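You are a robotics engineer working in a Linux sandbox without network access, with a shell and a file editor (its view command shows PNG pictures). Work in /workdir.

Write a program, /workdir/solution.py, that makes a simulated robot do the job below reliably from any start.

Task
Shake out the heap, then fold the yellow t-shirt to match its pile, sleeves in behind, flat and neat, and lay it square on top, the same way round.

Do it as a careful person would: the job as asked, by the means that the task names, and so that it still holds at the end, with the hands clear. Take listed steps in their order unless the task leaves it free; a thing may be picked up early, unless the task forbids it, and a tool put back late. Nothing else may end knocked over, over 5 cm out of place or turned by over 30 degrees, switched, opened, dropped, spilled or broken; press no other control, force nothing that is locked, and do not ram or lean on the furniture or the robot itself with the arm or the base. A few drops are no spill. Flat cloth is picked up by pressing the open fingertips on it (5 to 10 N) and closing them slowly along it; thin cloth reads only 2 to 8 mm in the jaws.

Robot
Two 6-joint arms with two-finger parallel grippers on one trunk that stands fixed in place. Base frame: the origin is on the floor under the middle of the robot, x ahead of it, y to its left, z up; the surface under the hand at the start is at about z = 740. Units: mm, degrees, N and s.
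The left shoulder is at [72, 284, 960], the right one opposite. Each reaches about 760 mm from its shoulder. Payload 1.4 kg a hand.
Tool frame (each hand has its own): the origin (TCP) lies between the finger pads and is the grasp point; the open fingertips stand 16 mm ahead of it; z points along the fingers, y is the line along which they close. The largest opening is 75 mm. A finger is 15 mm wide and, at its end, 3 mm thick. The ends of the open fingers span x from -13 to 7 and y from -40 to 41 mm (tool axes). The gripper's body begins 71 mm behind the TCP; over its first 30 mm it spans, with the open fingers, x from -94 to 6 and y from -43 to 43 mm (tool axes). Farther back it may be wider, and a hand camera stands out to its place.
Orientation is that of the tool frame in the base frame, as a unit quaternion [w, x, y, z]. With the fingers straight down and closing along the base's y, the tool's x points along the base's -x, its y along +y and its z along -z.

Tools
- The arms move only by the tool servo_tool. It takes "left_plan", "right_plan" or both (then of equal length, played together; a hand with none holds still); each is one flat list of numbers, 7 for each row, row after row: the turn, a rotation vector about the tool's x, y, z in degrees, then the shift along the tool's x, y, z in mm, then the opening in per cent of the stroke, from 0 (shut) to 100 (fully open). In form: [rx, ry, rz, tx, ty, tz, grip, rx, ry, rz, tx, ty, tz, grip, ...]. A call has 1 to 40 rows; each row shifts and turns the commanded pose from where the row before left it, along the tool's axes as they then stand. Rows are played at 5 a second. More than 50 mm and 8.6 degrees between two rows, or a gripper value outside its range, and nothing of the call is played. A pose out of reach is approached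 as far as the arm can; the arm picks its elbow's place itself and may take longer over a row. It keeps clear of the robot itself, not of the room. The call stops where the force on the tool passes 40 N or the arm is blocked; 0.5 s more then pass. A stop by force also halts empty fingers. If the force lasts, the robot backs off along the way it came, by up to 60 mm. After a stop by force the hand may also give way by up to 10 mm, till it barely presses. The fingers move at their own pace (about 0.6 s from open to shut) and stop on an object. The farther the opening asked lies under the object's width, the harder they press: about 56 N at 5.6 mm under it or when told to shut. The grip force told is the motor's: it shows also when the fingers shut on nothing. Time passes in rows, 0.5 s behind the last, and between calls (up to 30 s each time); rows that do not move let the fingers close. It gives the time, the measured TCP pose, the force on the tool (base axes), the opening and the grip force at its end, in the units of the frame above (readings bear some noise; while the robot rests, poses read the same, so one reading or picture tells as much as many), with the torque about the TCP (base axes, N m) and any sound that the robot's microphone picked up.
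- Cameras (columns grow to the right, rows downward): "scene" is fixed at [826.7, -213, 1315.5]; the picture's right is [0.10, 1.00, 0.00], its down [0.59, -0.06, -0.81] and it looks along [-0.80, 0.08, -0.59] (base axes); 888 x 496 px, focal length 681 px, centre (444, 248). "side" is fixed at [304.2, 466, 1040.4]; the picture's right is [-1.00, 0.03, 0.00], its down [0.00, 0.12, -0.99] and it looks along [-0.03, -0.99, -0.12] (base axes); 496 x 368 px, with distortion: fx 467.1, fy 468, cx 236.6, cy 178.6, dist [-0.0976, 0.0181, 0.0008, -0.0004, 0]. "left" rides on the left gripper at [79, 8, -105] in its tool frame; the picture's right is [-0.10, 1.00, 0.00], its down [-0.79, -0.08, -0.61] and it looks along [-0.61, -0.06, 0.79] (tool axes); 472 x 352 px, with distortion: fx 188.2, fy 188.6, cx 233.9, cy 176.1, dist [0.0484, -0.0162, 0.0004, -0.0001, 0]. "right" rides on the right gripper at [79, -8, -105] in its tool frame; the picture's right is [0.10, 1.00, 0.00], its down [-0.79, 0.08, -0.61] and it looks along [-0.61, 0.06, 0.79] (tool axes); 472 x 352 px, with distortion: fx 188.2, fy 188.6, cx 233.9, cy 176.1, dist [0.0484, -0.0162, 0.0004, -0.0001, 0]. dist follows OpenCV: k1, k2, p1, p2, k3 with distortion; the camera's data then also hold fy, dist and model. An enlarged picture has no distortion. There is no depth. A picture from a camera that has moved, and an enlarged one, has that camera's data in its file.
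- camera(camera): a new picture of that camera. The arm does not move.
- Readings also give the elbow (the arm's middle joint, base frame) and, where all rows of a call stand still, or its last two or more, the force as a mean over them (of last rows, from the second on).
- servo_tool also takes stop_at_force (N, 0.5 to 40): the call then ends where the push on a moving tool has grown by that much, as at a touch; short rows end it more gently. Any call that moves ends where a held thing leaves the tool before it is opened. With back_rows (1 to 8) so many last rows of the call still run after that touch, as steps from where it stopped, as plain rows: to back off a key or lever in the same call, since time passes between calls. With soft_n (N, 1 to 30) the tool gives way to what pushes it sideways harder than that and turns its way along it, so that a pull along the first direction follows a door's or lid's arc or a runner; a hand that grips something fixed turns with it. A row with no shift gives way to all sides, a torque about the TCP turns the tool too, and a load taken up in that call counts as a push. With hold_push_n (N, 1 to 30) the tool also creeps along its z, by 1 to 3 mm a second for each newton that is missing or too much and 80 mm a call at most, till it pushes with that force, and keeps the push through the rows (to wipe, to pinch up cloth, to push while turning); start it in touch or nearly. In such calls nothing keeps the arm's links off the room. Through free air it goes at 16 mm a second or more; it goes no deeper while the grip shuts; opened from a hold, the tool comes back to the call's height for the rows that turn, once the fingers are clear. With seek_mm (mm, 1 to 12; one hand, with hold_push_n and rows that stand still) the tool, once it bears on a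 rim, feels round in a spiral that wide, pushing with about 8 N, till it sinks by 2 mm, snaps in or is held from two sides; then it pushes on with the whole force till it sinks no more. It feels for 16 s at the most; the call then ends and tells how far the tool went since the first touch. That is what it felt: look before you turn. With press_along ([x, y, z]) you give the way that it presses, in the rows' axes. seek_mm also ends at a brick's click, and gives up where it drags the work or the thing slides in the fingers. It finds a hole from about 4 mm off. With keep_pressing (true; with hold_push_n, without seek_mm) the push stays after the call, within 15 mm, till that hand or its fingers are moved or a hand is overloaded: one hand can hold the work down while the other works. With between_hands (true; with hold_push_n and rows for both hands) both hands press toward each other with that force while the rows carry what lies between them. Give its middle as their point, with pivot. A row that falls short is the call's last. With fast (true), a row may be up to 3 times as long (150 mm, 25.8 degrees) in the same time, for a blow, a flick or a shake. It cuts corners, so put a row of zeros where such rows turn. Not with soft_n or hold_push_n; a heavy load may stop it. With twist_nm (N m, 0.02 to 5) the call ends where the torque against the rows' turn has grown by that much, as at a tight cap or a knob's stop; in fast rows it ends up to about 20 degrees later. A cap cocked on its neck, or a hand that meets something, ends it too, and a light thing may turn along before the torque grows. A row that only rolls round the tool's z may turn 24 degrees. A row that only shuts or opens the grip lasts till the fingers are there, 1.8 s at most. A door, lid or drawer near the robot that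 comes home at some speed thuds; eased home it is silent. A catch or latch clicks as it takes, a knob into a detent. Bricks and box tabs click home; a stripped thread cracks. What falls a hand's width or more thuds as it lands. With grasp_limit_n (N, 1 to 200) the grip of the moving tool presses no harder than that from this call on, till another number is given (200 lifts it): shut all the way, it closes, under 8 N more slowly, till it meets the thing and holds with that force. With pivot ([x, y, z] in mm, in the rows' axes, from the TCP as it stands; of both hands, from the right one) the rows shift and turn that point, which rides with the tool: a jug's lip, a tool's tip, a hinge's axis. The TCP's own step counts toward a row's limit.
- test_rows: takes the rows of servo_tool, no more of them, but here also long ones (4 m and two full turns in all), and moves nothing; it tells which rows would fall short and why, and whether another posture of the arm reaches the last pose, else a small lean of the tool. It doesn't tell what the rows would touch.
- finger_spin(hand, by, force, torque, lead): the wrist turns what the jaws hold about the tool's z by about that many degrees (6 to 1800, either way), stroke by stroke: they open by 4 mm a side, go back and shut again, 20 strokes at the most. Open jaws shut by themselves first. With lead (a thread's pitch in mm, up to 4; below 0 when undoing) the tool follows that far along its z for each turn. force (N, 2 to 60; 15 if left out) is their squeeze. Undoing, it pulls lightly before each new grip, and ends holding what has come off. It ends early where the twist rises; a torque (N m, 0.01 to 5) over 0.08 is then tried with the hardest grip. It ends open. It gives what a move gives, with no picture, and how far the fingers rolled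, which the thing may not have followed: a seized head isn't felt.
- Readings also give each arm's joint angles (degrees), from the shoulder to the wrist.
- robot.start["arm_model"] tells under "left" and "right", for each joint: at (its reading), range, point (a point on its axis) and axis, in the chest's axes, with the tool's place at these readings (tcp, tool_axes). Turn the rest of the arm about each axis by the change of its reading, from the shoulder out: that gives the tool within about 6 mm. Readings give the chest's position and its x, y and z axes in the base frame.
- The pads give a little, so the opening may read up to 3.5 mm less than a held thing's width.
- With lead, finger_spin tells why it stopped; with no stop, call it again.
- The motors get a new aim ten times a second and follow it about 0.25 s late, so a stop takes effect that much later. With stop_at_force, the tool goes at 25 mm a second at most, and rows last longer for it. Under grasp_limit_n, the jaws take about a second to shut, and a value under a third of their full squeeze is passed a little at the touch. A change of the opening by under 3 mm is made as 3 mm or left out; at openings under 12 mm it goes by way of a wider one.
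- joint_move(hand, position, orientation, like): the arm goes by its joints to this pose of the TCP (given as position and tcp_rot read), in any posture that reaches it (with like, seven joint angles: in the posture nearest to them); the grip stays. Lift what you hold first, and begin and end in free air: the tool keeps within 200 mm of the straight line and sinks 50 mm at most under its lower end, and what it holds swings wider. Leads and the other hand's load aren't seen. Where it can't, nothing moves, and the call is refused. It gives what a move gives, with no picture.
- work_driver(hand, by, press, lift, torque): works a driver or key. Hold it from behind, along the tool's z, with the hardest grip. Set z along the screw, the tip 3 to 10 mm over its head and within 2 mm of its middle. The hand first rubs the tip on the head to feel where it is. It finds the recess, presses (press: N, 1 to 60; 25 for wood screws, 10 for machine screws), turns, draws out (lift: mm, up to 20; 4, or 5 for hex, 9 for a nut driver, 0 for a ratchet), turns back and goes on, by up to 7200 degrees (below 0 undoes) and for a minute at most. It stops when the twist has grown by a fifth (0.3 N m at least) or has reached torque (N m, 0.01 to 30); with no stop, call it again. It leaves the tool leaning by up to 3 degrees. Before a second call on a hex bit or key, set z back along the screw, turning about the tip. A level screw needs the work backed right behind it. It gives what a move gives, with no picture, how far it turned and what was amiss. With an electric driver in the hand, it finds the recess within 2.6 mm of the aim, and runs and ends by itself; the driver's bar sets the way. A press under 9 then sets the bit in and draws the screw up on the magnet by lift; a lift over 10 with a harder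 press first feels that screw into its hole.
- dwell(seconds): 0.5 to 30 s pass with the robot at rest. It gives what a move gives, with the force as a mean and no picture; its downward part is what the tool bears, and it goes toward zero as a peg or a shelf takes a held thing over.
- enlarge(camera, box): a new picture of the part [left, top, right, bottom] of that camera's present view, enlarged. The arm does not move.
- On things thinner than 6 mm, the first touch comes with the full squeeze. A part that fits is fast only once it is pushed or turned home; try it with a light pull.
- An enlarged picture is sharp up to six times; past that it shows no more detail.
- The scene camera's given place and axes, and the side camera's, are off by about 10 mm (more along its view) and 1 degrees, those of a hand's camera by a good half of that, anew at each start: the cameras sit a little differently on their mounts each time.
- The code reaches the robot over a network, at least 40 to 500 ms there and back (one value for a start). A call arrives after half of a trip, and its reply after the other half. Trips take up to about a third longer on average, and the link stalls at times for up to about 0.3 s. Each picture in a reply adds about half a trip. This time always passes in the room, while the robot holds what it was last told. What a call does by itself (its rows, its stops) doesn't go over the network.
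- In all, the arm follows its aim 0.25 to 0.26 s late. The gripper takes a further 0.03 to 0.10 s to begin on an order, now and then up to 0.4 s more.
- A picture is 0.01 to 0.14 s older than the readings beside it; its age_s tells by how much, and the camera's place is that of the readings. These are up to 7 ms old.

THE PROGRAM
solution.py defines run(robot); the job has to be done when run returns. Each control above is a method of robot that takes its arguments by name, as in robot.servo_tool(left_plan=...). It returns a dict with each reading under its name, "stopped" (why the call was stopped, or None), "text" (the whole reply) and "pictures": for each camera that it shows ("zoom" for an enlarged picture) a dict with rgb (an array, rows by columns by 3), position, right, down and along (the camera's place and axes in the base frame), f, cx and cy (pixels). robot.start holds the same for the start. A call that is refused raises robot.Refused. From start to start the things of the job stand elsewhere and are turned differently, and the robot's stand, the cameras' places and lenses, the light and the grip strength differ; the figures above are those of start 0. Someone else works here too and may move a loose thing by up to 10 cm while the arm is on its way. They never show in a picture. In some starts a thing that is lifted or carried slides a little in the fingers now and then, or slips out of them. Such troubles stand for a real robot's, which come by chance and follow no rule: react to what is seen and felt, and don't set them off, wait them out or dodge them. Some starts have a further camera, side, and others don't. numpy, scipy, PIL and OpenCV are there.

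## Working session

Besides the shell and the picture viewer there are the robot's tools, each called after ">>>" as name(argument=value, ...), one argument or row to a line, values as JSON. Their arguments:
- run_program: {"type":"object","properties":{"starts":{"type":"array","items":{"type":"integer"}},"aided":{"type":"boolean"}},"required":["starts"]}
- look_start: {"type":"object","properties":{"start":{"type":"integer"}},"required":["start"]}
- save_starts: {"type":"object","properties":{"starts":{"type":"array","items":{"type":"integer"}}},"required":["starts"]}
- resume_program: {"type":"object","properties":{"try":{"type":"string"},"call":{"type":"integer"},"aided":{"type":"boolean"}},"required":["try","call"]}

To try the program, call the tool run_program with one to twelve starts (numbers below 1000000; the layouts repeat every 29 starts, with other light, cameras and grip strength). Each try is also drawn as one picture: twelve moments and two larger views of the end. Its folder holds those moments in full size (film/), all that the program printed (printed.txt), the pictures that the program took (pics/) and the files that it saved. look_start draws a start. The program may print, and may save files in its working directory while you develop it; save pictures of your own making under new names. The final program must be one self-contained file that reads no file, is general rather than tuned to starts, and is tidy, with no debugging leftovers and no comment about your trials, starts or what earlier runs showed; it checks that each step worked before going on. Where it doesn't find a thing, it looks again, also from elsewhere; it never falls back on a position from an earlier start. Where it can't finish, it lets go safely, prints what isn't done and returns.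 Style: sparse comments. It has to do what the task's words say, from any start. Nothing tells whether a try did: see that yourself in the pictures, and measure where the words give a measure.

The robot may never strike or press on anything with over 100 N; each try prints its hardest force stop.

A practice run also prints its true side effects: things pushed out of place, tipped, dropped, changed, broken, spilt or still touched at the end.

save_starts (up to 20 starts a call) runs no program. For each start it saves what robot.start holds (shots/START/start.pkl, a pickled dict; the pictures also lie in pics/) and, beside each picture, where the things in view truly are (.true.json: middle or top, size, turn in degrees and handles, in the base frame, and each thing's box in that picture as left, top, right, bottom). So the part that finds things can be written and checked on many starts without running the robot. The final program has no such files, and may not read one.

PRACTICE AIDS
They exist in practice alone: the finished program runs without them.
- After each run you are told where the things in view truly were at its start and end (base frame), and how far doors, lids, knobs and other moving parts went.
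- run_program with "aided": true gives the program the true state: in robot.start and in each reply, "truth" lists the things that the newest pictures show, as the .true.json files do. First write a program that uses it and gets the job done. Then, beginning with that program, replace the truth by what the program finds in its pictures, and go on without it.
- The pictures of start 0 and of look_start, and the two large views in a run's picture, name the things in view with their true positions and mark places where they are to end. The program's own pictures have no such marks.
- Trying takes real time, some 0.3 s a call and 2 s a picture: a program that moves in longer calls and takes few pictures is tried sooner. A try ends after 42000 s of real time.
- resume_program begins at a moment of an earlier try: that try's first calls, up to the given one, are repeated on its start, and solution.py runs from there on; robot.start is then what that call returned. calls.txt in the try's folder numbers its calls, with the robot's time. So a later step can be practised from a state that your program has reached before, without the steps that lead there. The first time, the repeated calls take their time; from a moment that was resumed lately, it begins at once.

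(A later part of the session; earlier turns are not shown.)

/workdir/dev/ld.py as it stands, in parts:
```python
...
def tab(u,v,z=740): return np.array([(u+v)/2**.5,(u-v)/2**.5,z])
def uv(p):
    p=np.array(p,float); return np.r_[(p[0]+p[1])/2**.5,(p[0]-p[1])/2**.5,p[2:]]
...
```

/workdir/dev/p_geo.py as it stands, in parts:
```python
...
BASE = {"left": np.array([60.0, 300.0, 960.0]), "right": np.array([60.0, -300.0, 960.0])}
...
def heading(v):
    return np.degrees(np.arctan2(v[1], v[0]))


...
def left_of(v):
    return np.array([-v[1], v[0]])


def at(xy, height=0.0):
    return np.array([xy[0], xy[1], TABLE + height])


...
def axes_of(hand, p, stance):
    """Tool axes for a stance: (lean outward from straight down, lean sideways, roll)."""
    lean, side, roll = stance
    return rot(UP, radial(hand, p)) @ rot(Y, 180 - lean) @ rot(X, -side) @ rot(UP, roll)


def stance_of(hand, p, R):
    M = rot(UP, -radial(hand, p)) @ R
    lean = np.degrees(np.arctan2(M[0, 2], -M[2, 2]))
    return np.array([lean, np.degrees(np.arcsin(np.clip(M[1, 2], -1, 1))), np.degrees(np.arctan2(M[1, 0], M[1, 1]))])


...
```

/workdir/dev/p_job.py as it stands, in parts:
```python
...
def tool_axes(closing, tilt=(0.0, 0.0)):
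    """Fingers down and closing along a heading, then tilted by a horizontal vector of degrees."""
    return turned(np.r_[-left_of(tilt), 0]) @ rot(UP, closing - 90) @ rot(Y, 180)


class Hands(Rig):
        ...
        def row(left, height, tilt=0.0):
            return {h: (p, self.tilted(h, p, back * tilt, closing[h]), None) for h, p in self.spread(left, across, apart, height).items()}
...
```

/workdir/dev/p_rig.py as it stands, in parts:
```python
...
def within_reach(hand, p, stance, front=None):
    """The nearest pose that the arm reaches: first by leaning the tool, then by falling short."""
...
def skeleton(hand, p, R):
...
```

```bash
cd /workdir/dev && cat p_rig.py && cat p_see.py
```

```text
# ---------------------------------------------------------------- moving

BULK = np.array([[82.0, 0, -121], [9, -30, -87], [9, 30, -87], [-80, -30, -90], [-80, 30, -90]])
LEANS = np.array([1.5 * k * sign for k in range(70) for sign in (1, -1)])
CLEARANCE = 125.0


def reachable(hand, p, R, front=None):
    """Whether the arm takes these poses with its camera and body clear of the table."""
    parts = np.asarray(p)[..., None, :] + BULK @ np.swapaxes(R, -1, -2)
    clear = parts[..., 2] > min(TABLE, np.min(p[..., 2])) + 18
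    if front is not None:
        clear |= parts[..., :2] @ front[:2] < front[2] - 35
    return (slack(hand, p, R) >= 3) & clear.all(-1)


def within_reach(hand, p, stance, front=None):
    """The nearest pose that the arm reaches: first by leaning the tool, then by falling short."""
    p = np.array(p, float)
    side, roll = np.clip(stance[1:], [-75, -108], [75, 108])
    leans = np.clip(stance[0] + LEANS, -50, 100)
    for _ in range(80):
        good = reachable(hand, p, axes_of(hand, p, (leans, side, roll)), front)
        if good.any():
            return p, np.array([leans[good.argmax()], side, roll])
        out = p - BASE[hand]
        p = p - 4 * unit(out) * np.sign(np.linalg.norm(out) - 400)
    raise Failed("a pose lies out of reach")


def skeleton(hand, p, R):
    q = inverse(hand, p, R)[0]
    M = rot(UP, q[0])
    joints = [BASE[hand] - 70 * UP, BASE[hand] + 20 * M[:, 0]]
    for angle, link in zip(q[1:4], LINKS):
        M = M @ rot(Y, angle)
        joints.append(joints[-1] + M @ link)
    joints = np.array(joints + [p + R @ part for part in ([-41, 0, -106], [3, 0, -46], [-41, 0, -106], [58, 0, -121])])
    return np.linspace(joints[:-1], joints[1:], 8).reshape(-1, 3)


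def gap(poses):
    left, right = (skeleton(h, *poses[h]) for h in BASE)
    return np.linalg.norm(left[:, None] - right, axis=2).min()


def polar(hand, head, radius, z):
    return np.r_[BASE[hand][:2] + radius * toward(head), z]


class Rig:
    def __init__(self, robot):
        self.robot, self.last = robot, robot.start
        self.cal = {h: Calibration(h) for h in BASE}
        self.front = None
        self.command = {h: self.reading(h) for h in BASE}
        self.grip = {h: min(100.0, robot.start[h + "_opening"] / 0.75) for h in BASE}

    def reading(self, hand):
        w, x, y, z = self.last[hand + "_tcp_rot"]
        R = Rotation.from_quat([x, y, z, w]).as_matrix()
        return self.last[hand + "_position"] + R @ TCP_TO_TIP, R

    def position(self, hand):
        return self.cal[hand].true_pose(*self.reading(hand))[0]

    def target(self, hand):
        p, R = self.cal[hand].true_pose(*self.command[hand])
        return p, stance_of(hand, p, R)

    def force(self, hand):
        return np.array(self.last[hand + "_ft_force"], float)

    def opening(self, hand):
        return self.last[hand + "_opening"]

    def plan(self, paths, speed, turn):
        """Poses row by row. A path's points are (position, stance, grip); None keeps the one before."""
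        now = {h: np.r_[(*self.target(h), self.grip[h])] for h in paths}
        rows = {h: [] for h in paths}
        for points in zip(*paths.values()):
            ends = {}
            for h, (p, stance, grip, *_) in zip(paths, points):
                p, stance = within_reach(h, now[h][:3] if p is None else p, now[h][3:6] if stance is None else stance, self.front)
                ends[h] = np.r_[p, stance, now[h][6] if grip is None else grip]
            count = max([1, *points[0][3:]] + [np.linalg.norm((ends[h] - now[h])[:3]) / speed for h in paths]
                        + [(np.linalg.norm((ends[h] - now[h])[3:6])) / turn for h in paths])
            for h in paths:
                for k in np.linspace(0, 1, int(np.ceil(count - 0.05)) + 1)[1:]:
                    state = now[h] + k * (ends[h] - now[h])
                    p, stance = within_reach(h, state[:3], state[3:6], self.front)
                    rows[h].append((*self.cal[h].read_pose(p, axes_of(h, p, stance)), state[6]))
            now = ends
        return rows

    def go(self, speed=60.0, turn=12.0, **paths):
        """Moves one or both hands; raises Stopped if the motion is cut short."""
        rows, poses = {h: [] for h in paths}, {h: [self.command[h]] for h in paths}
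        for step in zip(*self.plan(paths, speed, turn).values()):
            now = {**self.command, **{h: pose[:2] for h, pose in zip(paths, step)}}
            if gap(now) < min(CLEARANCE, gap(self.command) - 5):
                raise Stopped("the arms would come too close")
            turns = {h: rotvec(poses[h][-1][1].T @ now[h][1]) for h in paths}
            shifts = {h: now[h][0] - poses[h][-1][0] for h in paths}
            parts = 1 + int(max(max(np.linalg.norm(turns[h]) / 25, np.linalg.norm(shifts[h]) / 140) for h in paths))
            for h, (_, _, grip) in zip(paths, step):
                for _ in range(parts):
                    p, R = poses[h][-1]
                    spin, shift = turns[h] / parts, shifts[h] / parts
                    rows[h].append([*spin, *(R.T @ shift + TCP_TO_TIP - turned(spin) @ TCP_TO_TIP), grip])
                    poses[h].append((p + shift, R @ turned(spin)))
        for first in range(0, len(next(iter(rows.values()))), 40):
            part = {h: np.array(r[first:first + 40]) for h, r in rows.items()}
            every = np.vstack(list(part.values()))
            fast = np.linalg.norm(every[:, :3], axis=1).max() > 8.5 or np.linalg.norm(every[:, 3:6], axis=1).max() > 49
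            self.last = self.robot.servo_tool(fast=bool(fast), **{h + "_plan": r.ravel().tolist() for h, r in part.items()})
            short = re.search(r"out of reach, approached as far as the arm can: row (\d+)", self.last["text"])
            for h, r in part.items():
                done = min(int(short.group(1)), len(r)) if short else len(r)
                self.command[h], self.grip[h] = poses[h][first + done], r[done - 1, 6]
                if self.last["stopped"]:
                    self.command[h] = self.reading(h)
                    self.grip[h] = 0.0 if self.opening(h) < 12 else min(100.0, self.opening(h) / 0.75)
            if short or self.last["stopped"]:
                raise Stopped(self.last["stopped"] or "a pose was out of reach")

    def view(self, hand):
        view = self.cal[hand].correct(View(self.robot.camera(camera=hand)["pictures"][hand], hand))
        if self.cal[hand].gripper is not None:
            view.clear = ~ndimage.binary_dilation(self.cal[hand].gripper, iterations=5)
            view.clear[:2] = view.clear[:, :2] = view.clear[:, -2:] = False
        return view

    def look(self, hand, p, stance):
        self.go(**{hand: [(p, stance, 100), (None, None, None)]})
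        return self.view(hand)

    def park(self, hand):
        self.go(**{hand: [(PARKED[hand], (10, 0, 0), 100)]})

    def calibrate(self):
        self.park("left")
        views = [self.look("right", polar("right", *pose[:3]), pose[3:]) for pose in SURVEY["right"]]
        self.park("right")
        views += [self.look("left", polar("left", *pose[:3]), pose[3:]) for pose in SURVEY["left"]]
        self.park("left")
        self.fit = calibrate(self.cal, views)
        return views


PARKED = {"left": np.array([330.0, 200.0, 985.0]), "right": np.array([280.0, -400.0, 995.0])}
# heading, radius, height; lean, side lean, roll
SURVEY = {
    "right": [(-30, 230, 985, 0, 0, 0), (-25, 330, 995, 5, 15, -50), (-22, 465, 955, 10, 20, -95), (-8, 545, 935, 25, 0, -60),
              (5, 570, 965, 35, -15, 0), (22, 485, 985, 22, -15, 50), (25, 365, 995, 10, -25, 95), (10, 265, 1025, 10, 0, 45),
              (0, 310, 1125, 32, 0, 0), (15, 175, 965, 15, 20, -20), (-15, 205, 925, 10, -20, 25), (0, 325, 925, -15, 0, 0)],
    "left": [(-45, 385, 985, 15, 0, 0), (-42, 525, 965, 25, -20, 60), (-48, 590, 965, 35, -10, 100), (-55, 610, 950, 40, 10, 10),
             (-62, 550, 975, 28, 20, -50), (-62, 445, 1035, 25, 10, -95), (-55, 410, 1115, 38, -15, -20), (-52, 485, 895, 15, 0, 25)],
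}


# ---------------------------------------------------------------- seeing

CELL = 2.0
ORIGIN = np.array([-40.0, -880.0])
GRID = ORIGIN + CELL * np.stack(np.meshgrid(np.arange(540), np.arange(560), indexing="ij"), -1)


def chroma(rgb):
    logs = np.log(cv2.GaussianBlur(rgb.astype(np.float32), (0, 0), 0.8) + 4)
    return logs[..., :2] - logs[..., 1:]


def table_colour(views):
    tints = np.vstack([chroma(v.rgb)[v.clear][::7] for v in views])
    tints = tints[tints[:, 0] < -0.12]
    colour = np.median(tints, axis=0)
    for _ in range(3):
        colour = tints[np.linalg.norm(tints - colour, axis=1) < 0.06].mean(0)
    return colour


def classes(view, colour):
    """Per pixel, from 0 to 1: yellow cloth, bare table, red print, blue print."""
    a, b = np.moveaxis(chroma(view.rgb) - colour, -1, 0)
    soft = lambda x: np.clip(0.5 + x / 0.08, 0, 1)
    yellow = soft(np.minimum.reduce([a - 0.19, b - 0.05, 0.32 + 0.6 * b - a]))
    table = soft(np.minimum(0.15 - a, b + 0.12))
    return np.dstack([yellow, table, soft(a - 0.62 - 0.7 * np.maximum(b, 0)), soft(np.minimum(-0.27 - b, 0.45 - a))]).astype(np.float32)


def disc(mm):
    size = 2 * int(mm / CELL) + 1
    return cv2.getStructuringElement(cv2.MORPH_ELLIPSE, (size, size))


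def grown(mask, mm):
    return (cv2.dilate if mm > 0 else cv2.erode)(mask.astype(np.uint8), disc(abs(mm))) > 0


def pieces(mask, least=1500.0):
    labels, count = ndimage.label(mask)
    areas = np.bincount(labels.ravel())[1:] * CELL ** 2
    return [labels == k + 1 for k in np.argsort(-areas) if areas[k] >= least]


def sample(field, points):
    cells = np.moveaxis((np.asarray(points, float) - ORIGIN) / CELL, -1, 0)
    return ndimage.map_coordinates(field.astype(np.float32), cells.reshape(2, -1), order=1, mode="nearest").reshape(cells.shape[1:])


def outline(mask):
    contours, _ = cv2.findContours(mask.astype(np.uint8), cv2.RETR_EXTERNAL, cv2.CHAIN_APPROX_NONE)
    return ORIGIN + CELL * max(contours, key=len)[:, 0, ::-1]


def inside(polygon):
    cells = ((np.asarray(polygon) - ORIGIN) / CELL)[:, ::-1]
    return cv2.fillPoly(np.zeros(GRID.shape[:2], np.uint8), [np.round(cells * 8).astype(np.int32)], 1, shift=3) > 0


class TopView:
    """The views drawn onto a level plane. Cloth is what no good view sees as bare table."""

    def __init__(self, views, colour, height=3.0):
        plane = np.dstack([GRID, np.full(GRID.shape[:2], TABLE + height)]).astype(np.float32)
        layers, steep = [], []
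        for v in views:
            u, w = np.moveaxis(v.project(plane).astype(np.float32), -1, 0)
            layers.append(cv2.remap(np.dstack([classes(v, colour), v.rgb]), u, w, cv2.INTER_LINEAR))
            ray = plane - v.p
            span = np.linalg.norm(ray, axis=-1)
            steep.append(cv2.remap(v.clear.astype(np.uint8), u, w, cv2.INTER_NEAREST) * (ray[..., 2] / span) ** 2 * 400 / span)
        layers, steep = np.array(layers), np.array(steep, np.float32)
        weight = (steep / (steep.max(0) + 1e-6)) ** 8
        blend = np.einsum("vij,vijc->ijc", weight, layers) / (weight.sum(0)[..., None] + 1e-6)
        self.quality = steep.max(0)
        self.rgb = blend[..., 4:]
        self.table = np.max(layers[..., 1] * (steep > 0.3 * self.quality), axis=0) > 0.5
        self.yellow, self.red, self.blue = (blend[..., k] > 0.5 for k in (0, 2, 3))
        body = grown(grown((self.yellow | self.blue | self.red) & ~self.table, -3), 3)
        self.cloth = ndimage.binary_fill_holes(grown(grown(body, 6), -6)) & ~self.table


def misplacement(view, colour, mask, xy, height=3.0):
    """How far the mapped cloth near xy lies from where a close view shows it, and how well the two then agree."""
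    reach, search = 28, 11
    i, j = np.round((xy - ORIGIN) / CELL).astype(int)
    patch = ORIGIN + CELL * (np.stack(np.mgrid[-reach:reach + 1, -reach:reach + 1], -1) + [i, j])
    u, w = np.moveaxis(view.project(np.dstack([patch, np.full(patch.shape[:2], TABLE + height)])).astype(np.float32), -1, 0)
    kinds = classes(view, colour)
    lit = view.rgb.max(2) > 0.25 * np.percentile(view.rgb, 90)
    seen = cv2.remap((kinds[..., 0] - kinds[..., 1]) * lit, u, w, cv2.INTER_LINEAR)
    size = reach + search
    mapped = np.pad(mask, size)[i:i + 2 * size + 1, j:j + 2 * size + 1].astype(np.float32) * 2 - 1
    score = cv2.matchTemplate(mapped, seen, cv2.TM_CCORR) / (np.abs(seen).sum() + 50)
    shifts = -CELL * np.stack(np.mgrid[-search:search + 1, -search:search + 1], -1)
    best = np.unravel_index(np.argmax(score - (shifts ** 2).sum(-1) * 1e-4), score.shape)
    return shifts[best], score[best]
```

```bash
cd /workdir/dev && cat p_job.py && cat dv.py && cat e21.py && cat mk.py && cat fake.py
```

```text
# ---------------------------------------------------------------- handling cloth

def tool_axes(closing, tilt=(0.0, 0.0)):
    """Fingers down and closing along a heading, then tilted by a horizontal vector of degrees."""
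    return turned(np.r_[-left_of(tilt), 0]) @ rot(UP, closing - 90) @ rot(Y, 180)


class Hands(Rig):
    def pinch_pose(self, hand, xy, closing, tolerance=40.0, height=0.0, turn=0.0):
        """A pose with both fingertips on the cloth, closing along a heading or near it, with room to turn."""
        off, flip, tilt = (a.ravel() for a in np.meshgrid(np.arange(-90, 90, 7.5), (0, 180), np.arange(-64, 65, 4.0)))
        R = rot(UP, closing + off + flip - 90) @ rot(Y, 180 - tilt)
        p = at(xy, height) + np.outer(7.5 * np.abs(np.sin(np.radians(tilt))), UP)
        roll = inverse(hand, p, R)[0][5]
        good = reachable(hand, p, R, self.front) & (slack(hand, p - 20 * UP, R) > 3) & (slack(hand, p + 50 * UP, R) > 3) & (abs(roll) < 103)
        cost = (off / tolerance) ** 2 + (tilt / 35) ** 2 + (roll / 200) ** 2 + (np.maximum(abs(roll - turn) - 105, 0) / 30) ** 2
        k = np.argmin(np.where(good, cost, np.inf))
        return (p[k], stance_of(hand, p[k], R[k])) if good[k] else None

    def approach(self, poses, grips, above):
        paths = {}
        for h, (p, stance) in poses.items():
            now = self.target(h)[0]
            paths[h] = [(np.r_[now[:2], max(now[2], p[2] + 90)], None, None), (p + 90 * UP, stance, grips[h]), (p + above * UP, None, None)]
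        self.go(speed=75, turn=16, **paths)

    def aim(self, hand, p, mask, height=3.0):
        """The command that brings the hovering hand over p, by its own camera and its tracking error."""
        shift, agreement = misplacement(self.view(hand), self.colour, mask, p[:2], height)
        lag = self.position(hand) - self.target(hand)[0]
        self.note("aim", hand, shift, agreement, lag)
        if agreement < 0.6:
            raise Failed("the cloth is not where it was seen")
        return p + np.r_[shift - lag[:2], 0]

    def pressing(self, hand, p, depth):
        """The command that presses at p; a stretched arm would slide outward."""
        out = (p - BASE[hand])[:2]
        return p - depth * np.r_[unit(out) * np.interp(np.linalg.norm(out), [480, 700], [0, 0.5]), 1]

    def press(self, points, depth):
        for _ in range(4):
            self.go(speed=18, **{h: [(self.pressing(h, p, depth[h]), None, None)] for h, p in points.items()})
            short = [h for h in points if self.position(h)[2] - self.target(h)[0][2] < 11]
            if not short:
                return
            depth.update({h: depth[h] + 8 for h in short})

    def pinch(self, mask, **grips):
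        """Each grip is a place, the heading to close along and the opening. Tells whether all took hold."""
        poses = {h: self.pinch_pose(h, xy, closing, *rest) for h, (xy, closing, _, *rest) in grips.items()}
        if None in poses.values():
            raise Failed("the cloth lies out of reach")
        width = {h: g[2] / 0.75 for h, g in grips.items()}
        self.approach(poses, width, 28)
        points = {h: self.aim(h, p, mask) for h, (p, _) in poses.items()}
        depth = {h: np.interp(np.linalg.norm((p - BASE[h])[:2]), [350, 700], [9, 24]) for h, p in points.items()}
        self.press(points, depth)
        self.note("pressed", *points)
        self.go(**{h: [(self.pressing(h, p, depth[h] + 2 * (k % 2)), None, width[h] * max(0, 0.66 - 0.33 * k)) for k in range(6)]
                   + [(p + 12 * UP, None, 0)] for h, p in points.items()})
        self.note("pinched", *points)
        return self.holding(*points)

    def holding(self, *hands):
        return all(self.opening(h) > 0.6 for h in hands)

    def tilted(self, hand, p, tilt, turn=0.0):
        """The stance at p that keeps the present closing heading, turned, and tilts the fingers."""
        R = axes_of(hand, *self.target(hand))
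        upright = turned(np.degrees(np.arccos(-R[2, 2])) * unit(np.cross(R[:, 2], -UP))) @ R
        return stance_of(hand, p, tool_axes(heading(upright[:2, 1]) + turn, tilt))

    def let_go(self, away, *hands, width=36):
        """Opens a little and draws the fingers off sideways and up."""
        step = np.r_[away, 0]
        self.go(**{h: [(self.target(h)[0] + step * a + UP * b, None, width * c) for a, b, c in ((2, 0, 0.5), (4, 0, 1), (12, 6, 1), (22, 25, 1), (30, 80, 1))] for h in hands})

    def spread(self, left, across, apart, height):
        return {"left": at(left, height), "right": at(left + across * apart, height)}

    def span(self):
        return np.linalg.norm(self.position("left") - self.position("right"))

    def stretch(self, left, across, apart, height):
        """Draws the hands apart until the cloth holds them back; gives the taut width."""
        while apart < 580:
            self.go(**{h: [(p, None, None)] for h, p in self.spread(left, across, apart, height).items()})
            deficit = np.linalg.norm(self.target("left")[0] - self.target("right")[0]) - self.span()
            self.note("stretch", apart, self.span())
            if deficit > 20 or not self.holding(*BASE):
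                return self.span() - 0.4 * (deficit - 8)
            apart += 50
        return self.span()

    def shake_and_lay(self, end, back, length, apart, known):
        """Lifts what both hands hold, stretches and shakes it, and lays it out with the left hand finishing at end."""
        across = -left_of(back)
        start, top = end + back * (length + 45), length + 25
        now = {h: self.target(h)[0] for h in BASE}
        line = (now["right"] - now["left"])[:2]
        closing = {h: wrap(heading(across) - heading(line)) for h in BASE}
        def row(left, height, tilt=0.0):
            return {h: (p, self.tilted(h, p, back * tilt, closing[h]), None) for h, p in self.spread(left, across, apart, height).items()}
        def play(rows, **pace):
            self.go(**pace, **{h: [r[h] for r in rows] for h in BASE})
        middle = end + back * length * 0.6
        raised = {h: (now[h] + np.r_[(middle - now["left"][:2]) * 0.3, 140], None, None) for h in BASE}
        play([raised, row(middle, top + 15)], speed=55)
        closing = dict.fromkeys(BASE, 0.0)
        if not known:
            apart = self.stretch(middle, across, apart + 25, top + 15) + 6
        self.note("hung", *BASE)
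        if not self.holding(*BASE):
            raise Failed("the shirt slipped out of the fingers")
        play([row(middle, top + 75), row(middle, top + 5)] * 2, speed=130, turn=20)
        play([row(start + back * 10, top + 15), row(start - back * 25, top - 30), row(end + back * length * 0.5, length * 0.45, 15),
              row(end + back * 30, 35, 40), row(end, 7, 40)], speed=42)
        self.note("laid", *BASE)
        self.let_go(-back, *BASE)
        self.clear_left()

    def clear_left(self):
        p = self.target("left")[0]
        self.go(speed=90, turn=18, left=[(0.5 * (p + PARKED["left"]) + 30 * UP, (25, 0, 0), None), (PARKED["left"], (10, 0, 0), 100)])

    def survey(self, xy, near=-190, far=170):
        """Views from above of the table around xy."""
        head, radius = radial("right", xy), np.linalg.norm(xy - BASE["right"][:2])
        radii = np.clip(np.linspace(radius + near + 30, radius + far - 110, 3 if far - near > 300 else 2), 220, 500)
        now = self.target("right")[0]
        if now[2] < TABLE + 100:
            self.go(right=[(now + 90 * UP, None, None)])
        return [self.look("right", polar("right", head, r, 1000), (0, 0, 0)) for r in radii]

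    def fold(self, mask, grip, normal, origin, across, opening=30):
        """Turns the edge at grip, whose outward normal is given, over the line through origin."""
        edge = left_of(normal)
        turn = wrap(heading(edge - 2 * (edge @ across) * across) - heading(edge), 180)
        if not self.pinch(mask, right=(grip, heading(normal), opening, 30, 0, turn)):
            return False
        half = (origin - grip) @ across - 3
        points = [at(grip + across * half * (1 - np.cos(a)), 12 + max(0, 0.7 * half - 12) * np.sin(a)) for a in np.radians([50, 90, 130, 160, 180])]
        self.go(speed=35, turn=14, right=[(p, self.tilted("right", p, -across * 45 * k, turn * k), None) for p, k in zip(points, (0.2, 0.5, 0.8, 1, 1))])
        held = self.holding("right")
        self.note("folded", "right")
        self.let_go(across, "right")
        return held

    def slide(self, start, goal, turn, closing, height=4.0):
        """Presses the open fingertips on the cloth and slides it over the table, turning it."""
        p, stance = self.pinch_pose("right", start, closing, 200, height, turn)
        self.approach({"right": (p, stance)}, {"right": 100}, 30)
        lag = np.r_[(self.position("right") - self.target("right")[0])[:2], 0]
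        depth = {"right": np.interp(np.linalg.norm((p - BASE["right"])[:2]), [350, 700], [11, 28])}
        self.press({"right": p - lag}, depth)
        first = heading(axes_of("right", p, stance)[:2, 1])
        path = []
        for k in np.linspace(0, 1, 5)[1:]:
            q = at(start + (goal - start) * k, height)
            path.append((self.pressing("right", q, depth["right"]), stance_of("right", q, tool_axes(first + turn * k)), None))
        self.go(speed=24, turn=8, right=path)
        self.note("slid", "right")
        self.go(right=[(at(goal, height + 15), None, None), (at(goal, height + 90), None, None)])

    def note(self, *what):
        pass


# ================================================================ dev only
import pickle, time, base64, zlib, os
np.set_printoptions(precision=0, suppress=True, linewidth=200)
LOG = open("log.txt", "w", buffering=1)
T0 = time.time()


def say(*a):
    print(*a, file=LOG)


def tab(u, v, z):
    return np.array([(u + v) / 2 ** .5, (u - v) / 2 ** .5, z])


def uv(p):
    p = np.array(p, float)
    return np.r_[(p[0] + p[1]) / 2 ** .5, (p[0] - p[1]) / 2 ** .5, p[2:]]


STAND = {s: (0, 0) for s in range(29)}
for ss, d in [((6, 16, 26, 27), (0, 50)), ((1, 8, 28), (50, 0)), ((2, 10), (-50, 50)), ((5,), (-50, 100)), ((19, 21), (-100, 50))]:
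    for s in ss:
        STAND[s] = d


class Proxy:
    def __init__(self, robot, count=0):
        self.r, self.n, self.start, self.Refused = robot, count, robot.start, robot.Refused
        self.t = robot.start["time"]
        self.truth = {}
        self.piles = None
        self.both = []
        self.take(robot.start)

    def take(self, r):
        piles = [t for t in r.get("truth", []) if "folded" in t["name"]]
        if piles:
            self.piles = max(piles, key=lambda t: t["centre"][2])
            self.both = piles
        for t in r.get("truth", []):
            self.truth[t["name"]] = t

    @property
    def shirt(self):
        return self.truth.get("yellow t-shirt")

    def __getattr__(self, name):
        f = getattr(self.r, name)

        def call(**kw):
            t0 = time.time()
            r = f(**kw)
            self.n += 1
            self.take(r)
            if "time" in r:
                self.t = r["time"]
            for l in r.get("text", "").split("\n"):
                if "out of reach" in l or "leant" in l:
                    say("   !! call", self.n, l[:170])
            if r.get("stopped"):
                say("   !! call", self.n, name, "stopped:", r["stopped"])
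            return r
        return call


def show(g, tag, *hands):
    for h in hands or ["right"]:
        say("%-8s #%d t=%.1f %s" % (tag, g.robot.n, g.robot.t, h[0]), "uv", uv(g.position(h)), "err", uv(g.reading(h)[0] - g.command[h][0]),
            "F", uv(g.force(h)), "open", g.opening(h), "st", g.target(h)[1])


def show_truth(g, tag):
    t = g.robot.shirt
    if t:
        say("==", tag, "#%d" % g.robot.n, "t=%.0f" % g.robot.t, "top", t.get("top_z"), "open", t.get("lies_open"))


def dump(g, tag, views, **more):
    pickle.dump(dict(views=[v.__dict__ for v in views], truth=g.robot.truth, pile=g.robot.piles, cal={h: c.__dict__ for h, c in g.cal.items()}, **more),
                open("v%03d_%s.pkl" % (g.robot.n, tag), "wb"))


def checkpoint(g, **more):
    state = {k: v for k, v in g.__dict__.items() if k not in ("robot", "last", "cal")}
    pickle.dump(dict(n=g.robot.n, start=g.robot.number, rig=state, cal={h: c.__dict__ for h, c in g.cal.items()}, truth=g.robot.truth, piles=g.robot.piles,
                     last={k: v for k, v in g.last.items() if k not in ("pictures", "arm_model")}, more=more), open("c%03d.pkl" % g.robot.n, "wb"))


def begin(robot):
    if RESUME is None:
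        p = Proxy(robot)
        p.number = which(robot)
        return Hands(p), {}
    c = pickle.loads(zlib.decompress(base64.b64decode(RESUME)))
    p = Proxy(robot, c["n"])
    p.number = c["start"]
    p.truth = {**c["truth"], **p.truth}
    p.piles = p.piles or c["piles"]
    p.start = c["last"]
    g = Hands(p)
    g.__dict__.update(c["rig"])
    for h in g.cal:
        g.cal[h].__dict__.update(c["cal"][h])
    if g.front is None:
        g.front = np.r_[T(0, 1), 350 + STAND[p.number][1]]
        g.colour = {0: (-.23, .105), 1: (-.255, .107), 3: (-.282, .105), 5: (-.223, .133), 19: (-.26, .141)}[p.number]
    return g, c["more"]


def which(robot):
    table = {0: [270.4, -22.9, 985.1, 264.1, -293.0, 982.9], 1: [272.0, -12.9, 985.1, 293.8, -356.4, 983.1], 2: [269.3, -33.0, 985.1, 318.3, -431.6, 983.5], 3: [302.5, 302.1, 981.9, 263.9, -291.6, 982.4], 4: [271.3, -16.7, 985.3, 262.5, -293.9, 982.7], 5: [305.7, 297.9, 982.8, 280.9, -393.2, 983.1], 6: [269.6, -38.9, 985.6, 261.9, -296.2, 983.0], 7: [272.3, -7.2, 985.1, 242.2, -308.6, 1024.0], 8: [271.4, 11.7, 984.9, 280.1, -277.0, 1032.7], 9: [271.4, 1.0, 985.1, 264.3, -290.9, 982.4], 10: [270.7, -20.7, 985.3, 301.9, -360.0, 983.1], 11: [302.8, 299.7, 982.5, 289.8, -335.6, 983.4], 12: [270.1, -32.7, 985.9, 332.1, -344.9, 984.2], 13: [305.6, 301.1, 982.8, 261.7, -361.6, 982.5], 14: [271.6, -1.0, 984.9, 238.6, -362.8, 982.5], 15: [269.9, -14.0, 984.9, 268.6, -288.4, 1009.7], 16: [271.8, -19.9, 985.8, 253.1, -300.3, 1007.7], 17: [271.5, -20.0, 985.6, 266.0, -383.9, 982.8], 18: [272.0, -2.7, 985.1, 249.2, -304.0, 982.5], 19: [274.4, -46.9, 985.1, 323.9, -392.4, 983.3], 20: [271.8, -31.2, 985.5, 328.2, -380.2, 983.2], 21: [305.8, 297.9, 983.9, 331.4, -370.6, 983.3], 22: [271.6, -0.5, 984.9, 245.4, -373.8, 982.6], 23: [269.1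, -39.0, 985.7, 280.1, -357.4, 982.8], 24: [272.4, -19.5, 985.5, 270.3, -323.3, 982.4], 25: [305.5, 300.0, 982.4, 279.1, -435.8, 982.9], 26: [270.7, -21.7, 986.0, 247.5, -304.4, 982.6], 27: [270.0, -33.1, 985.9, 244.1, -372.9, 1005.3], 28: [273.0, -19.0, 985.2, 301.4, -407.8, 983.2]}
    key = np.array(robot.start["left_position"] + robot.start["right_position"])
    return min(table, key=lambda s: np.linalg.norm(key - table[s]))


FAKE = os.getcwd() == "/tmp/fake"


def T(u, v):
    return tab(u, v, 0)[:2]


def H(du, dv):
    return heading(T(du, dv))


def peek(g, tag, xy, near=-190, far=170):
    views = g.survey(xy, near, far)
    dump(g, tag, views)
    show_truth(g, tag)
    checkpoint(g)
    return views


def note(g, tag, *what):
    if what and all(isinstance(w, str) and w in BASE for w in what):
        show(g, tag, *what)
    else:
        say("   ", tag, *[np.round(w, 2) if isinstance(w, (float, np.floating)) else w for w in what])


Hands.note = note
if FAKE:
    misplacement = lambda *a: (np.zeros(2), 1.0)


def shirt_of(views, near, height=4.0):
    if FAKE:
        return np.zeros(GRID.shape[:2], bool)
    top = TopView(views, table_colour(views), height)
    return min(pieces(top.cloth, 8000), key=lambda m: np.linalg.norm(GRID[m].mean(0) - near))


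def show_pile(g):
    say("   PILE", [(uv(t["centre"]).round().tolist(), t["yaw"], t["tilt"]) for t in g.robot.both])


def box_of(views, near, collar, height=8.0):
    """centre, collar direction, width, length"""
    if FAKE:
        return near, collar, 180, 200
    pts = outline(shirt_of(views, near, height)).astype(np.float32)
    c, _, a = cv2.minAreaRect(pts)
    d = toward(heading(collar) + wrap(a - heading(collar), 90))
    out = np.array(c), d, np.ptp(pts @ left_of(d)), np.ptp(pts @ d)
    say("   box", uv(out[0]), uv(d * 100), np.array(out[2:]))
    return out




def run(robot):
    g, _ = begin(robot)
    mask = shirt_of(peek(g, "before", T(100, 610)), T(100, 610))
    a, b = T(219, 488), T(229, 711)
    if g.pinch(mask, left=(a, H(.7, -.7), 30), right=(b, H(.88, .47), 30)):
        g.shake_and_lay(T(-60, 410), T(.985, .17), 360, np.linalg.norm(a - b) + 10, True)
    peek(g, "laid", T(110, 580))
import sys,base64,zlib
import pickle
def patched(f):
    c=pickle.load(open(f,'rb')); X=pickle.load(open('/workdir/dev/newcal.pkl','rb'))
    if 'height' in c['cal']['right'] or 'touches' in c['cal']['right'] or c['cal']['right']['x'][12]>.2:
        for h in c['cal']: c['cal'][h]={'hand':h,'gripper':c['cal'][h]['gripper'],'x':X[c['start']][h]}
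    if 'front' not in c['rig']:
        import numpy as np
        c['rig']['front']=None
        c['rig']['command']={h:(p+R@np.array([-3,0,16.]),R) for h,(p,R) in c['rig']['command'].items()}
    return pickle.dumps(c)
# mk.py experiment.py [checkpoint.pkl]
parts=[open('/workdir/dev/'+f).read() for f in ('p_geo.py','p_rig.py','p_see.py','p_job.py','dv.py') if __import__('os').path.exists('/workdir/dev/'+f)]
res='RESUME = None\n' if len(sys.argv)<3 or sys.argv[2]=='-' else 'RESUME = "%s"\n'%base64.b64encode(zlib.compress(patched(sys.argv[2]))).decode()
extra=''.join(a+'\n' for a in sys.argv[3:])
open('/workdir/solution.py','w').write(''.join(parts)+'\n'+res+extra+open('/workdir/dev/'+sys.argv[1]).read())
compile(open('/workdir/solution.py').read(),'s','exec')
# kinematic dry run of solution.py: catches coding errors and unreachable rows
import sys,pickle,os,numpy as np,importlib.util,glob,json
os.makedirs('/tmp/fake',exist_ok=True); os.chdir('/tmp/fake')
spec=importlib.util.spec_from_file_location('sol','/workdir/solution.py'); S=importlib.util.module_from_spec(spec); spec.loader.exec_module(S)
from scipy.spatial.transform import Rotation as Rot
class Refused(Exception): pass
class Fake:
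    Refused=Refused
    def __init__(s,n):
        s.start=pickle.load(open('/workdir/shots/%d/start.pkl'%n,'rb'))
        th={}
        for f in glob.glob('/workdir/shots/%d/pics/*.true.json'%n):
            for t in json.load(open(f))['things']: th[t['name']+str(t['centre'])]=t
        s.start['truth']=list(th.values())
        if S.RESUME:
            import base64,zlib
            c=pickle.loads(zlib.decompress(base64.b64decode(S.RESUME))); s.start.update(c['last']); s.start['truth']=list(c['truth'].values())
        s.t=s.start['time']; s.pose={}; s.grip={}
        for h in('left','right'):
            w,x,y,z=s.start[h+'_tcp_rot']; s.pose[h]=(np.array(s.start[h+'_position'],float),Rot.from_quat([x,y,z,w]).as_matrix()); s.grip[h]=100
    def reply(s):
        r=dict(time=s.t,stopped=None,text='',truth=s.start['truth'])
        for h,(p,R) in s.pose.items():
            r[h+'_position']=list(p); r[h+'_tcp_rot']=list(np.roll(Rot.from_matrix(R).as_quat(),1)); r[h+'_ft_force']=[0,0,max(0,756-p[2])]; r[h+'_opening']=max(3,s.grip[h]*.75)
        return r
    def servo_tool(s,fast=False,**kw):
        for h in s.pose:
            if h+'_plan' in kw:
                rows=np.array(kw[h+'_plan']).reshape(-1,7); assert len(rows)<=40
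                p,R=s.pose[h]
                for r in rows:
                    assert np.linalg.norm(r[:3])<(25.8 if fast else 8.6) and np.linalg.norm(r[3:6])<(150 if fast else 50) and 0<=r[6]<=100,r
                    p=p+R@r[3:6]; R=R@Rot.from_rotvec(np.radians(r[:3])).as_matrix()
                    if S.slack(h,p+R@S.TCP_TO_TIP,R)<-2: print('unreachable',h,p,S.inverse(h,p,R))
                s.pose[h]=p,R; s.grip[h]=r[6]
        s.t+=len(rows)*.2+.6
        return s.reply()
    def dwell(s,seconds): s.t+=seconds; return s.reply()
    def camera(s,camera):
        pic=dict(s.start['pictures'][camera])
        if camera in s.pose:
            p,R=s.pose[camera]; place,axes=S.nominal_mount(camera); A=R@axes
            pic.update(position=p+R@(place+S.TCP_TO_TIP),right=A[:,0],down=A[:,1],along=A[:,2])
        return dict(pictures={camera:pic},truth=s.start['truth'])
    def enlarge(s,camera,box):
        r=s.camera(camera); return dict(pictures={'zoom':r['pictures'][camera]})
S.calibrate=lambda c,v:0.0
for n in sys.argv[1:]:
    f=Fake(int(n)); S.run(f); print('start',n,'time',f.t)
```

```bash
cd /workdir/dev && sed -i 's/T(-60, 410), T(.985, .17)/T(-15, 400), T(.966, .26)/' e21.py && python3 mk.py e21.py ../runs/014_start0/c127.pkl && python3 fake.py 0; cat /tmp/fake/log.txt | tail -20; cat mo.py pics.py ld.py; ls ../runs | tail -30
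```

```text
== before #133 t=178 top 768.0 open 0.81
    aim left [0. 0.] 1.0 [-3.  1. -8.]
    aim right [0. 0.] 1.0 [-2. -0. -0.]
pressed  #140 t=184.1 l uv [220. 468. 691.] err [-2. -3. -8.] F [ 0.  0. 49.] open 30.0 st [ 43.  17. -19.]
pressed  #140 t=184.1 r uv [221. 701. 700.] err [-2. -1. -0.] F [ 0.  0. 35.] open 30.0 st [ 29. -22.  33.]
pinched  #141 t=186.3 l uv [219. 488. 749.] err [-2. -3. -8.] F [0. 0. 0.] open 3 st [ 43.  17. -19.]
pinched  #141 t=186.3 r uv [229. 711. 756.] err [-2. -1. -0.] F [0. 0. 0.] open 3 st [ 29. -22.  33.]
hung     #142 t=188.5 l uv [ 193.  458. 1133.] err [-0.  2. -8.] F [0. 0. 0.] open 3 st [ 66.  -0. -11.]
hung     #142 t=188.5 r uv [ 131.  679. 1139.] err [-2. -2. -0.] F [0. 0. 0.] open 3 st [45. -0. 51.]
from ld import *
# mo.py 'glob,glob' cols scale [u0 u1 v0 v1]
fs=[f for p in sys.argv[1].split(',') for f in sorted(glob.glob('/workdir/runs/'+p+'*.pkl'))]
kw=dict(zip(('u0','u1','v0','v1'),map(int,sys.argv[4:])))
sheet([drawn(f,s=float(sys.argv[3]),**kw) for f in fs],int(sys.argv[2]),'a')
import sys,glob,cv2
from vis import sheet
fs=sorted(glob.glob('/workdir/runs/%s/pics/*.png'%sys.argv[1]))
idx=eval(sys.argv[2]); fs=[fs[i] for i in idx]
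ims=[cv2.imread(f)[...,::-1].copy() for f in fs]
for f,i in zip(fs,ims): cv2.putText(i,f.split('/')[-1],(3,14),0,.5,(255,0,0))
sheet(ims,int(sys.argv[3]),'a')
import pickle,glob,os,sys
import numpy as np, cv2
from vis import sheet
src=''.join(open('/workdir/dev/'+f).read() for f in ('p_geo.py','p_rig.py','p_see.py','p_job.py') if os.path.exists('/workdir/dev/'+f))
exec(compile(src,'lib','exec'))
np.set_printoptions(precision=1,suppress=True,linewidth=200)
def tab(u,v,z=740): return np.array([(u+v)/2**.5,(u-v)/2**.5,z])
def uv(p):
    p=np.array(p,float); return np.r_[(p[0]+p[1])/2**.5,(p[0]-p[1])/2**.5,p[2:]]
def load(f):
    d=pickle.load(open(f,'rb'))
    cal={}
    for h,c in d['cal'].items():
        cal[h]=Calibration(h); cal[h].__dict__.update(c)
    V=[]
    old=cal['right'].x[12]>.2
    if old:
        X=pickle.load(open('/workdir/dev/newcal.pkl','rb'))[int(f.split('start')[1].split('/')[0])]
        for h in cal: cal[h].x=X[h]
    for x in d['views']:
        v=View.__new__(View); v.__dict__.update(x); V.append(v)
        if old: cal[v.hand].correct(v)
        if not hasattr(v,'clear'):
            v.clear=~ndimage.binary_dilation(cal[v.hand].gripper,iterations=5); v.clear[:2] = v.clear[:, :2] = v.clear[:, -2:] = False
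    d['views']=V; d['cal']=cal
    return d
def tmosaic(views,u0=-250,u1=620,v0=280,v1=980,s=1.5,z=743):
    # table frame picture: u to the left, v upward (as the robot sees it)
    Vv,U=np.meshgrid(np.arange(v1,v0,-s),np.arange(u1,u0,-s),indexing='ij')
    P=np.stack([(U+Vv)/2**.5,(U-Vv)/2**.5,U*0+z],-1)
    out=np.zeros(U.shape+(3,),np.float32); W=np.zeros(U.shape,np.float32)
    for v in views:
        px=v.project(P).astype(np.float32)
        im=cv2.remap(v.rgb,px[...,0],px[...,1],cv2.INTER_LINEAR).astype(np.float32)
        ok=cv2.remap(v.clear.astype(np.uint8),px[...,0],px[...,1],cv2.INTER_NEAREST)>0
        d=P-v.p; r=np.linalg.norm(d,axis=-1)
        w=ok*((-d[...,2]/r)**2*400/r*(v.K[0,0]/188)**.3)**20
        out+=im*w[...,None]; W+=w
    im=(out/np.maximum(W,1e-30)[...,None]).astype(np.uint8)
    def pt(p):
        q=uv(p); return int((u1-q[0])/s),int((v1-q[1])/s)
    for u in range(int(np.ceil(u0/100))*100,u1,100):
        c=int((u1-u)/s); im[::6,c:c+1]=(255,255,255); cv2.putText(im,str(u),(c,im.shape[0]-3),0,.4,(255,0,0))
    for v in range(int(np.ceil(v0/100))*100,v1,100):
        r=int((v1-v)/s); im[r:r+1,::6]=(255,255,255); cv2.putText(im,str(v),(0,r),0,.4,(255,0,0))
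    return im,pt
def drawn(f,truth=True,**kw):
    d=load(f); im,pt=tmosaic(d['views'],**kw)
    t=d['truth'].get('yellow t-shirt')
    if truth and t and 'own_corners' in t:
        for k,c in enumerate(t['own_corners']+[t['neck']]): cv2.circle(im,pt(c),3,[(255,0,0),(255,0,0),(0,0,255),(0,0,255),(255,0,255)][k],-1)
    cv2.putText(im,f.split('runs/')[-1][:-4],(3,14),0,.5,(255,0,0),1)
    return im

def uvview(img,u0=-250,u1=620,v0=280,v1=980,s=1.5):
    Vv,U=np.meshgrid(np.arange(v1,v0,-s),np.arange(u1,u0,-s),indexing='ij')
    P=(np.stack([(U+Vv)/2**.5,(U-Vv)/2**.5],-1)-ORIGIN)/CELL
    im=cv2.remap(np.clip(img,0,255).astype(np.uint8),P[...,1].astype(np.float32),P[...,0].astype(np.float32),cv2.INTER_LINEAR)
    def pt(p):
        q=uv(p); return int((u1-q[0])/s),int((v1-q[1])/s)
    return im,pt
def edge(m): return m&~ndimage.binary_erosion(m)
007_start9
008_start10
008_start13
008_start19
008_start21
008_start27
008_start28
009_start0
009_start12
009_start3
009_start4
009_start7
009_start9
010_start0
010_start1
010_start19
010_start3
010_start4
010_start5
011_start0
012_start0
012_start3
013_start0
014_start0
015_start0
016_start0
017_start0
018_start0
019_start0
020_start0Traceback (most recent call last):
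  File "/workdir/dev/fake.py", line 49, in <module>
    f=Fake(int(n)); S.run(f); print('start',n,'time',f.t)
                    ~~~~~^^^
  File "/workdir/solution.py", line 887, in run
    g.shake_and_lay(T(-15, 400), T(.966, .26), 360, np.linalg.norm(a - b) + 10, True)
    ~~~~~~~~~~~~~~~^^^^^^^^^^^^^^^^^^^^^^^^^^^^^^^^^^^^^^^^^^^^^^^^^^^^^^^^^^^^^^^^^^
  File "/workdir/solution.py", line 655, in shake_and_lay
    play([row(start + back * 10, top + 15), row(start - back * 25, top - 30), row(end + back * length * 0.5, length * 0.45, 15),
    ~~~~^^^^^^^^^^^^^^^^^^^^^^^^^^^^^^^^^^^^^^^^^^^^^^^^^^^^^^^^^^^^^^^^^^^^^^^^^^^^^^^^^^^^^^^^^^^^^^^^^^^^^^^^^^^^^^^^^^^^^^^^
          row(end + back * 30, 35, 40), row(end, 7, 40)], speed=42)
          ^^^^^^^^^^^^^^^^^^^^^^^^^^^^^^^^^^^^^^^^^^^^^^^^^^^^^^^^^
  File "/workdir/solution.py", line 644, in play
    self.go(**pace, **{h: [r[h] for r in rows] for h in BASE})
    ~~~~~~~^^^^^^^^^^^^^^^^^^^^^^^^^^^^^^^^^^^^^^^^^^^^^^^^^^^
  File "/workdir/solution.py", line 379, in go
    raise Stopped("the arms would come too close")
sol.Stopped: the arms would come too close
```

```bash
cd /workdir/dev && cat > t_gap.py <<'E'
from ld import *
T=lambda u,v: tab(u,v)[:2]
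def show(end,back,apart,tl,tr,h=7):
    across=-left_of(back)
    P={'left':at(end,h),'right':at(end+across*apart,h)}
    poses={}
    for hand,t in (('left',tl),('right',tr)):
        R=tool_axes(heading(across)+ (0 if hand=='right' else 0),back*t)
        best=None
        for flip in (0,180):
            R=tool_axes(heading(across)+flip,back*t)
            st=stance_of(hand,P[hand],R)
            if abs(st[2])<=100: best=st
        p,s=within_reach(hand,P[hand],best)
        poses[hand]=(p,axes_of(hand,p,s))
        print('  ',hand,uv(p),s,best)
    L,R=(skeleton(h,*poses[h]) for h in BASE)
    D=np.linalg.norm(L[:,None]-R,axis=2); i,j=np.unravel_index(D.argmin(),D.shape)
    print(uv(end),tl,tr,'gap',D.min().round(),i%9,j%9,uv(L[i]),uv(R[j]))
for u in (-15,20,60):
  for t in (0,20,40):
    show(T(u,400),T(.966,.26),233,t,t)
E
python3 t_gap.py | grep gap; python3 t_gap.py | head -12
```

```text
[-15. 400.] 0 0 gap 147.0 0 0 [-11.8 301.9 953. ] [-154.5  297.8  987.5]
[-15. 400.] 20 20 gap 102.0 4 8 [-73.  290.4 886.9] [-169.2  257.4  900. ]
[-15. 400.] 40 40 gap 71.0 7 0 [-103.   250.1  865.6] [-169.7  254.6  890. ]
[ 20. 400.] 0 0 gap 177.0 0 8 [-20.5 347.2 863.5] [-168.5  257.2  900. ]
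[ 20. 400.] 20 20 gap 150.0 0 0 [-59.5 343.2 839. ] [-169.7  254.6  890. ]
[ 20. 400.] 40 40 gap 144.0 7 5 [-27.7 294.4 916.5] [-168.2  265.9  930. ]
[ 60. 400.] 0 0 gap 209.0 0 0 [ 15.2 352.3 864.1] [-146.5  297.   984.8]
[ 60. 400.] 20 20 gap 181.0 0 0 [-23.1 347.3 838.2] [-169.7  254.6  890. ]
[ 60. 400.] 40 40 gap 168.0 3 0 [  7.  298.4 973. ] [-159.7  294.9  990.9]
   left [-15. 400. 747.] [25.5 -0.  79.7] [ 0.  -0.  79.7]
   right [-75.6 625.1 747. ] [  0.    0.  -60.7] [  0.    0.  -60.7]
[-15. 400.] 0 0 gap 147.0 0 0 [-11.8 301.9 953. ] [-154.5  297.8  987.5]
   left [-15. 400. 747.] [30.8 19.7 79.1] [-3.7 19.7 79.1]
   right [-75.6 625.1 747. ] [ 10.1  17.4 -59.1] [ 10.1  17.4 -59.1]
[-15. 400.] 20 20 gap 102.0 4 8 [-73.  290.4 886.9] [-169.2  257.4  900. ]
   left [ -6.9 382.9 753.4] [41.  39.3 76.7] [-8.5 39.3 76.7]
   right [-75.6 625.1 747. ] [ 22.3  34.1 -53.7] [ 22.3  34.1 -53.7]
[-15. 400.] 40 40 gap 71.0 7 0 [-103.   250.1  865.6] [-169.7  254.6  890. ]
   left [ 20. 400. 747.] [ 19.5   0.  -97.3] [ -0.    0.  -97.3]
   right [-40.6 625.1 747. ] [  0.    0.  -55.7] [  0.    0.  -55.7]
[ 20. 400.] 0 0 gap 177.0 0 8 [-20.5 347.2 863.5] [-168.5  257.2  900. ]
```

```bash
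cd /workdir/dev && python3 - <<'E'
s=open('p_job.py').read()
s=s.replace("""row(end + back * length * 0.5, length * 0.45, 15),
              row(end + back * 30, 35, 40), row(end, 7, 40)], speed=42)""","""row(end + back * length * 0.5, length * 0.45),
              row(end + back * 30, 35), row(end, 7)], speed=42)""")
open('p_job.py','w').write(s)
E
sed -i 's/T(-15, 400), T(.966, .26)/T(-30, 400), T(.966, .26)/' e21.py && python3 mk.py e21.py ../runs/014_start0/c127.pkl && python3 fake.py 0; tail -4 /tmp/fake/log.txt
```

```text
start 0 time 203.09999999999994
hung     #142 t=188.5 r uv [ 116.  679. 1139.] err [-2. -2. -0.] F [0. 0. 0.] open 3 st [45. -0. 50.]
laid     #144 t=194.5 l uv [-32. 397. 741.] err [-2. -3. -6.] F [0. 0. 0.] open 3 st [ 33.  -0. -32.]
laid     #144 t=194.5 r uv [-92. 623. 746.] err [-2. -2. -1.] F [0. 0. 0.] open 3 st [-0. -0. 28.]
== laid #153 t=203 top 768.0 open 0.81
```

>>> resume_program(
  try="014_start0",
  call=127,
  aided=true,
)

```text
start 0: the program crashed; ended at 201 s after 15 calls; force stops 0; side effects: tee is still touched; picture: runs/021_start0/film.png
truly, at the start (base frame, mm): yellow t-shirt middle [401.0, -243.0, 773.0], its own corners (two of the hem, then the upper outer ends) [[326.0, -189.0, 750.0], [365.0, -263.0, 741.0], [410.0, -346.0, 745.0], [432.0, -153.0, 741.0]], the middle of its top edge [488.0, -274.0, 745.0], 21% lying open; steel pot middle [198.0, -467.0, 768.0], turned 135.0 degrees; brass sieve middle [136.0, -508.0, 764.0], turned 135.0 degrees; splash ring middle [98.0, -567.0, 747.0], turned 135.0 degrees; washer lid middle [19.0, -589.0, 750.0], turned 135.0 degrees; wooden caddy middle [251.0, -675.0, 756.0], turned -135.0 degrees
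truly, at the end (base frame, mm): yellow t-shirt middle [435.0, -317.0, 747.0], its own corners (two of the hem, then the upper outer ends) [[490.0, -135.0, 742.0], [655.0, -319.0, 742.0], [470.0, -504.0, 743.0], [335.0, -195.0, 745.0]], the middle of its top edge [312.0, -385.0, 746.0], 82% lying open; steel pot middle [198.0, -467.0, 768.0], turned 135.0 degrees; wooden caddy middle [251.0, -675.0, 756.0], turned -135.0 degrees; brass sieve middle [136.0, -508.0, 764.0], turned 135.0 degrees; splash ring middle [98.0, -567.0, 747.0], turned 135.0 degrees; washer lid middle [19.0, -589.0, 750.0], turned 135.0 degrees
truly, parts that move: door turns from 0 (shut) to 100 (open) degrees: 0 at the start, 0 to 0 on the way, 0 at the end
Traceback (most recent call last):
  File "solution.py", line 887, in run
    g.shake_and_lay(T(-30, 400), T(.966, .26), 360, np.linalg.norm(a - b) + 10, True)
    ~~~~~~~~~~~~~~~^^^^^^^^^^^^^^^^^^^^^^^^^^^^^^^^^^^^^^^^^^^^^^^^^^^^^^^^^^^^^^^^^^
  File "solution.py", line 658, in shake_and_lay
    self.let_go(-back, *BASE)
    ~~~~~~~~~~~^^^^^^^^^^^^^^
  File "solution.py", line 615, in let_go
    self.go(**{h: [(self.target(h)[0] + step * a + UP * b, None, width * c) for a, b, c in ((2, 0, 0.5), (4, 0, 1), (12, 6, 1), (22, 25, 1), (30, 80, 1))] for h in hands})
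    ~~~~~~~^^^^^^^^^^^^^^^^^^^^^^^^^^^^^^^^^^^^^^^^^^^^^^^^^^^^^^^^^^^^^^^^^^^^^^^^^^^^^^^^^^^^^^^^^^^^^^^^^^^^^^^^^^^^^^^^^^^^^^^^^^^^^^^^^^^^^^^^^^^^^^^^^^^^^^^^^^^^^^^^
  File "solution.py", line 402, in go
    raise Stopped(self.last["stopped"] or "a pose was out of reach")
<run_path>.Stopped: a pose was out of reach
```

```bash
cd /workdir/runs/021_start0 && ls . film pics && cat log.txt && tail -5 calls.txt | cut -c1-600
```

```text
.:
c133.pkl
calls.txt
film
film.png
log.txt
pics
printed.txt
solution.py
v133_before.pkl

film:
00_0s.png
01_11s.png
02_30s.png
03_44s.png
04_66s.png
05_87s.png
06_101s.png
07_119s.png
08_133s.png
09_152s.png
10_182s.png
11_201s.png

pics:
151_right.json
151_right.png
153_right.json
153_right.png
155_right.json
155_right.png
157_right.json
157_right.png
160_left.json
160_left.png
161_right.json
161_right.png
== before #133 t=179 top 768.0 open 0.81
    aim left [ 2. -8.] 0.98 [ 3. -1.  2.]
    aim right [18.  4.] 0.98 [3. 1. 4.]
pressed  #137 t=184.1 l uv [215. 496. 749.] err [ 1. 13. 26.] F [ 1. -1.  2.] open 30.0 st [ 43.  17. -19.]
pressed  #137 t=184.1 r uv [245. 724. 751.] err [ 7. 10. 29.] F [-2. -2.  3.] open 30.3 st [ 29. -22.  33.]
pinched  #138 t=191.0 l uv [214. 494. 765.] err [1. 1. 8.] F [ 1. -3. -0.] open 2.4 st [ 43.  17. -19.]
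pinched  #138 t=191.0 r uv [239. 719. 756.] err [-3.  0. -1.] F [-0. -0. -1.] open 3.3 st [ 31. -22.  33.]
hung     #139 t=193.2 l uv [ 179.  460. 1126.] err [  0.   4. -14.] F [-0.  2.  1.] open 2.4 st [66. -0. -7.]
hung     #139 t=193.2 r uv [ 120.  680. 1138.] err [ 2. -1. -2.] F [-1. -3. -1.] open 3.3 st [43. -0. 54.]
laid     #141 t=199.4 l uv [-30. 403. 756.] err [0. 3. 9.] F [ 1. -1.  0.] open 2.4 st [ 33.  -0. -27.]
laid     #141 t=199.4 r uv [-82. 623. 746.] err [ 9. -3. -1.] F [1. 0. 4.] open 3.3 st [-0. -0. 32.]
   !! call 142 left hand out of reach, approached as far as the arm can: row 5 (row 5: the arm would meet the robot's body; short by 56.0 mm and 2.0 degrees)
138 191.0 s servo_tool
139 193.2 s servo_tool
140 194.7 s servo_tool
141 199.4 s servo_tool
142 201.1 s servo_tool
```

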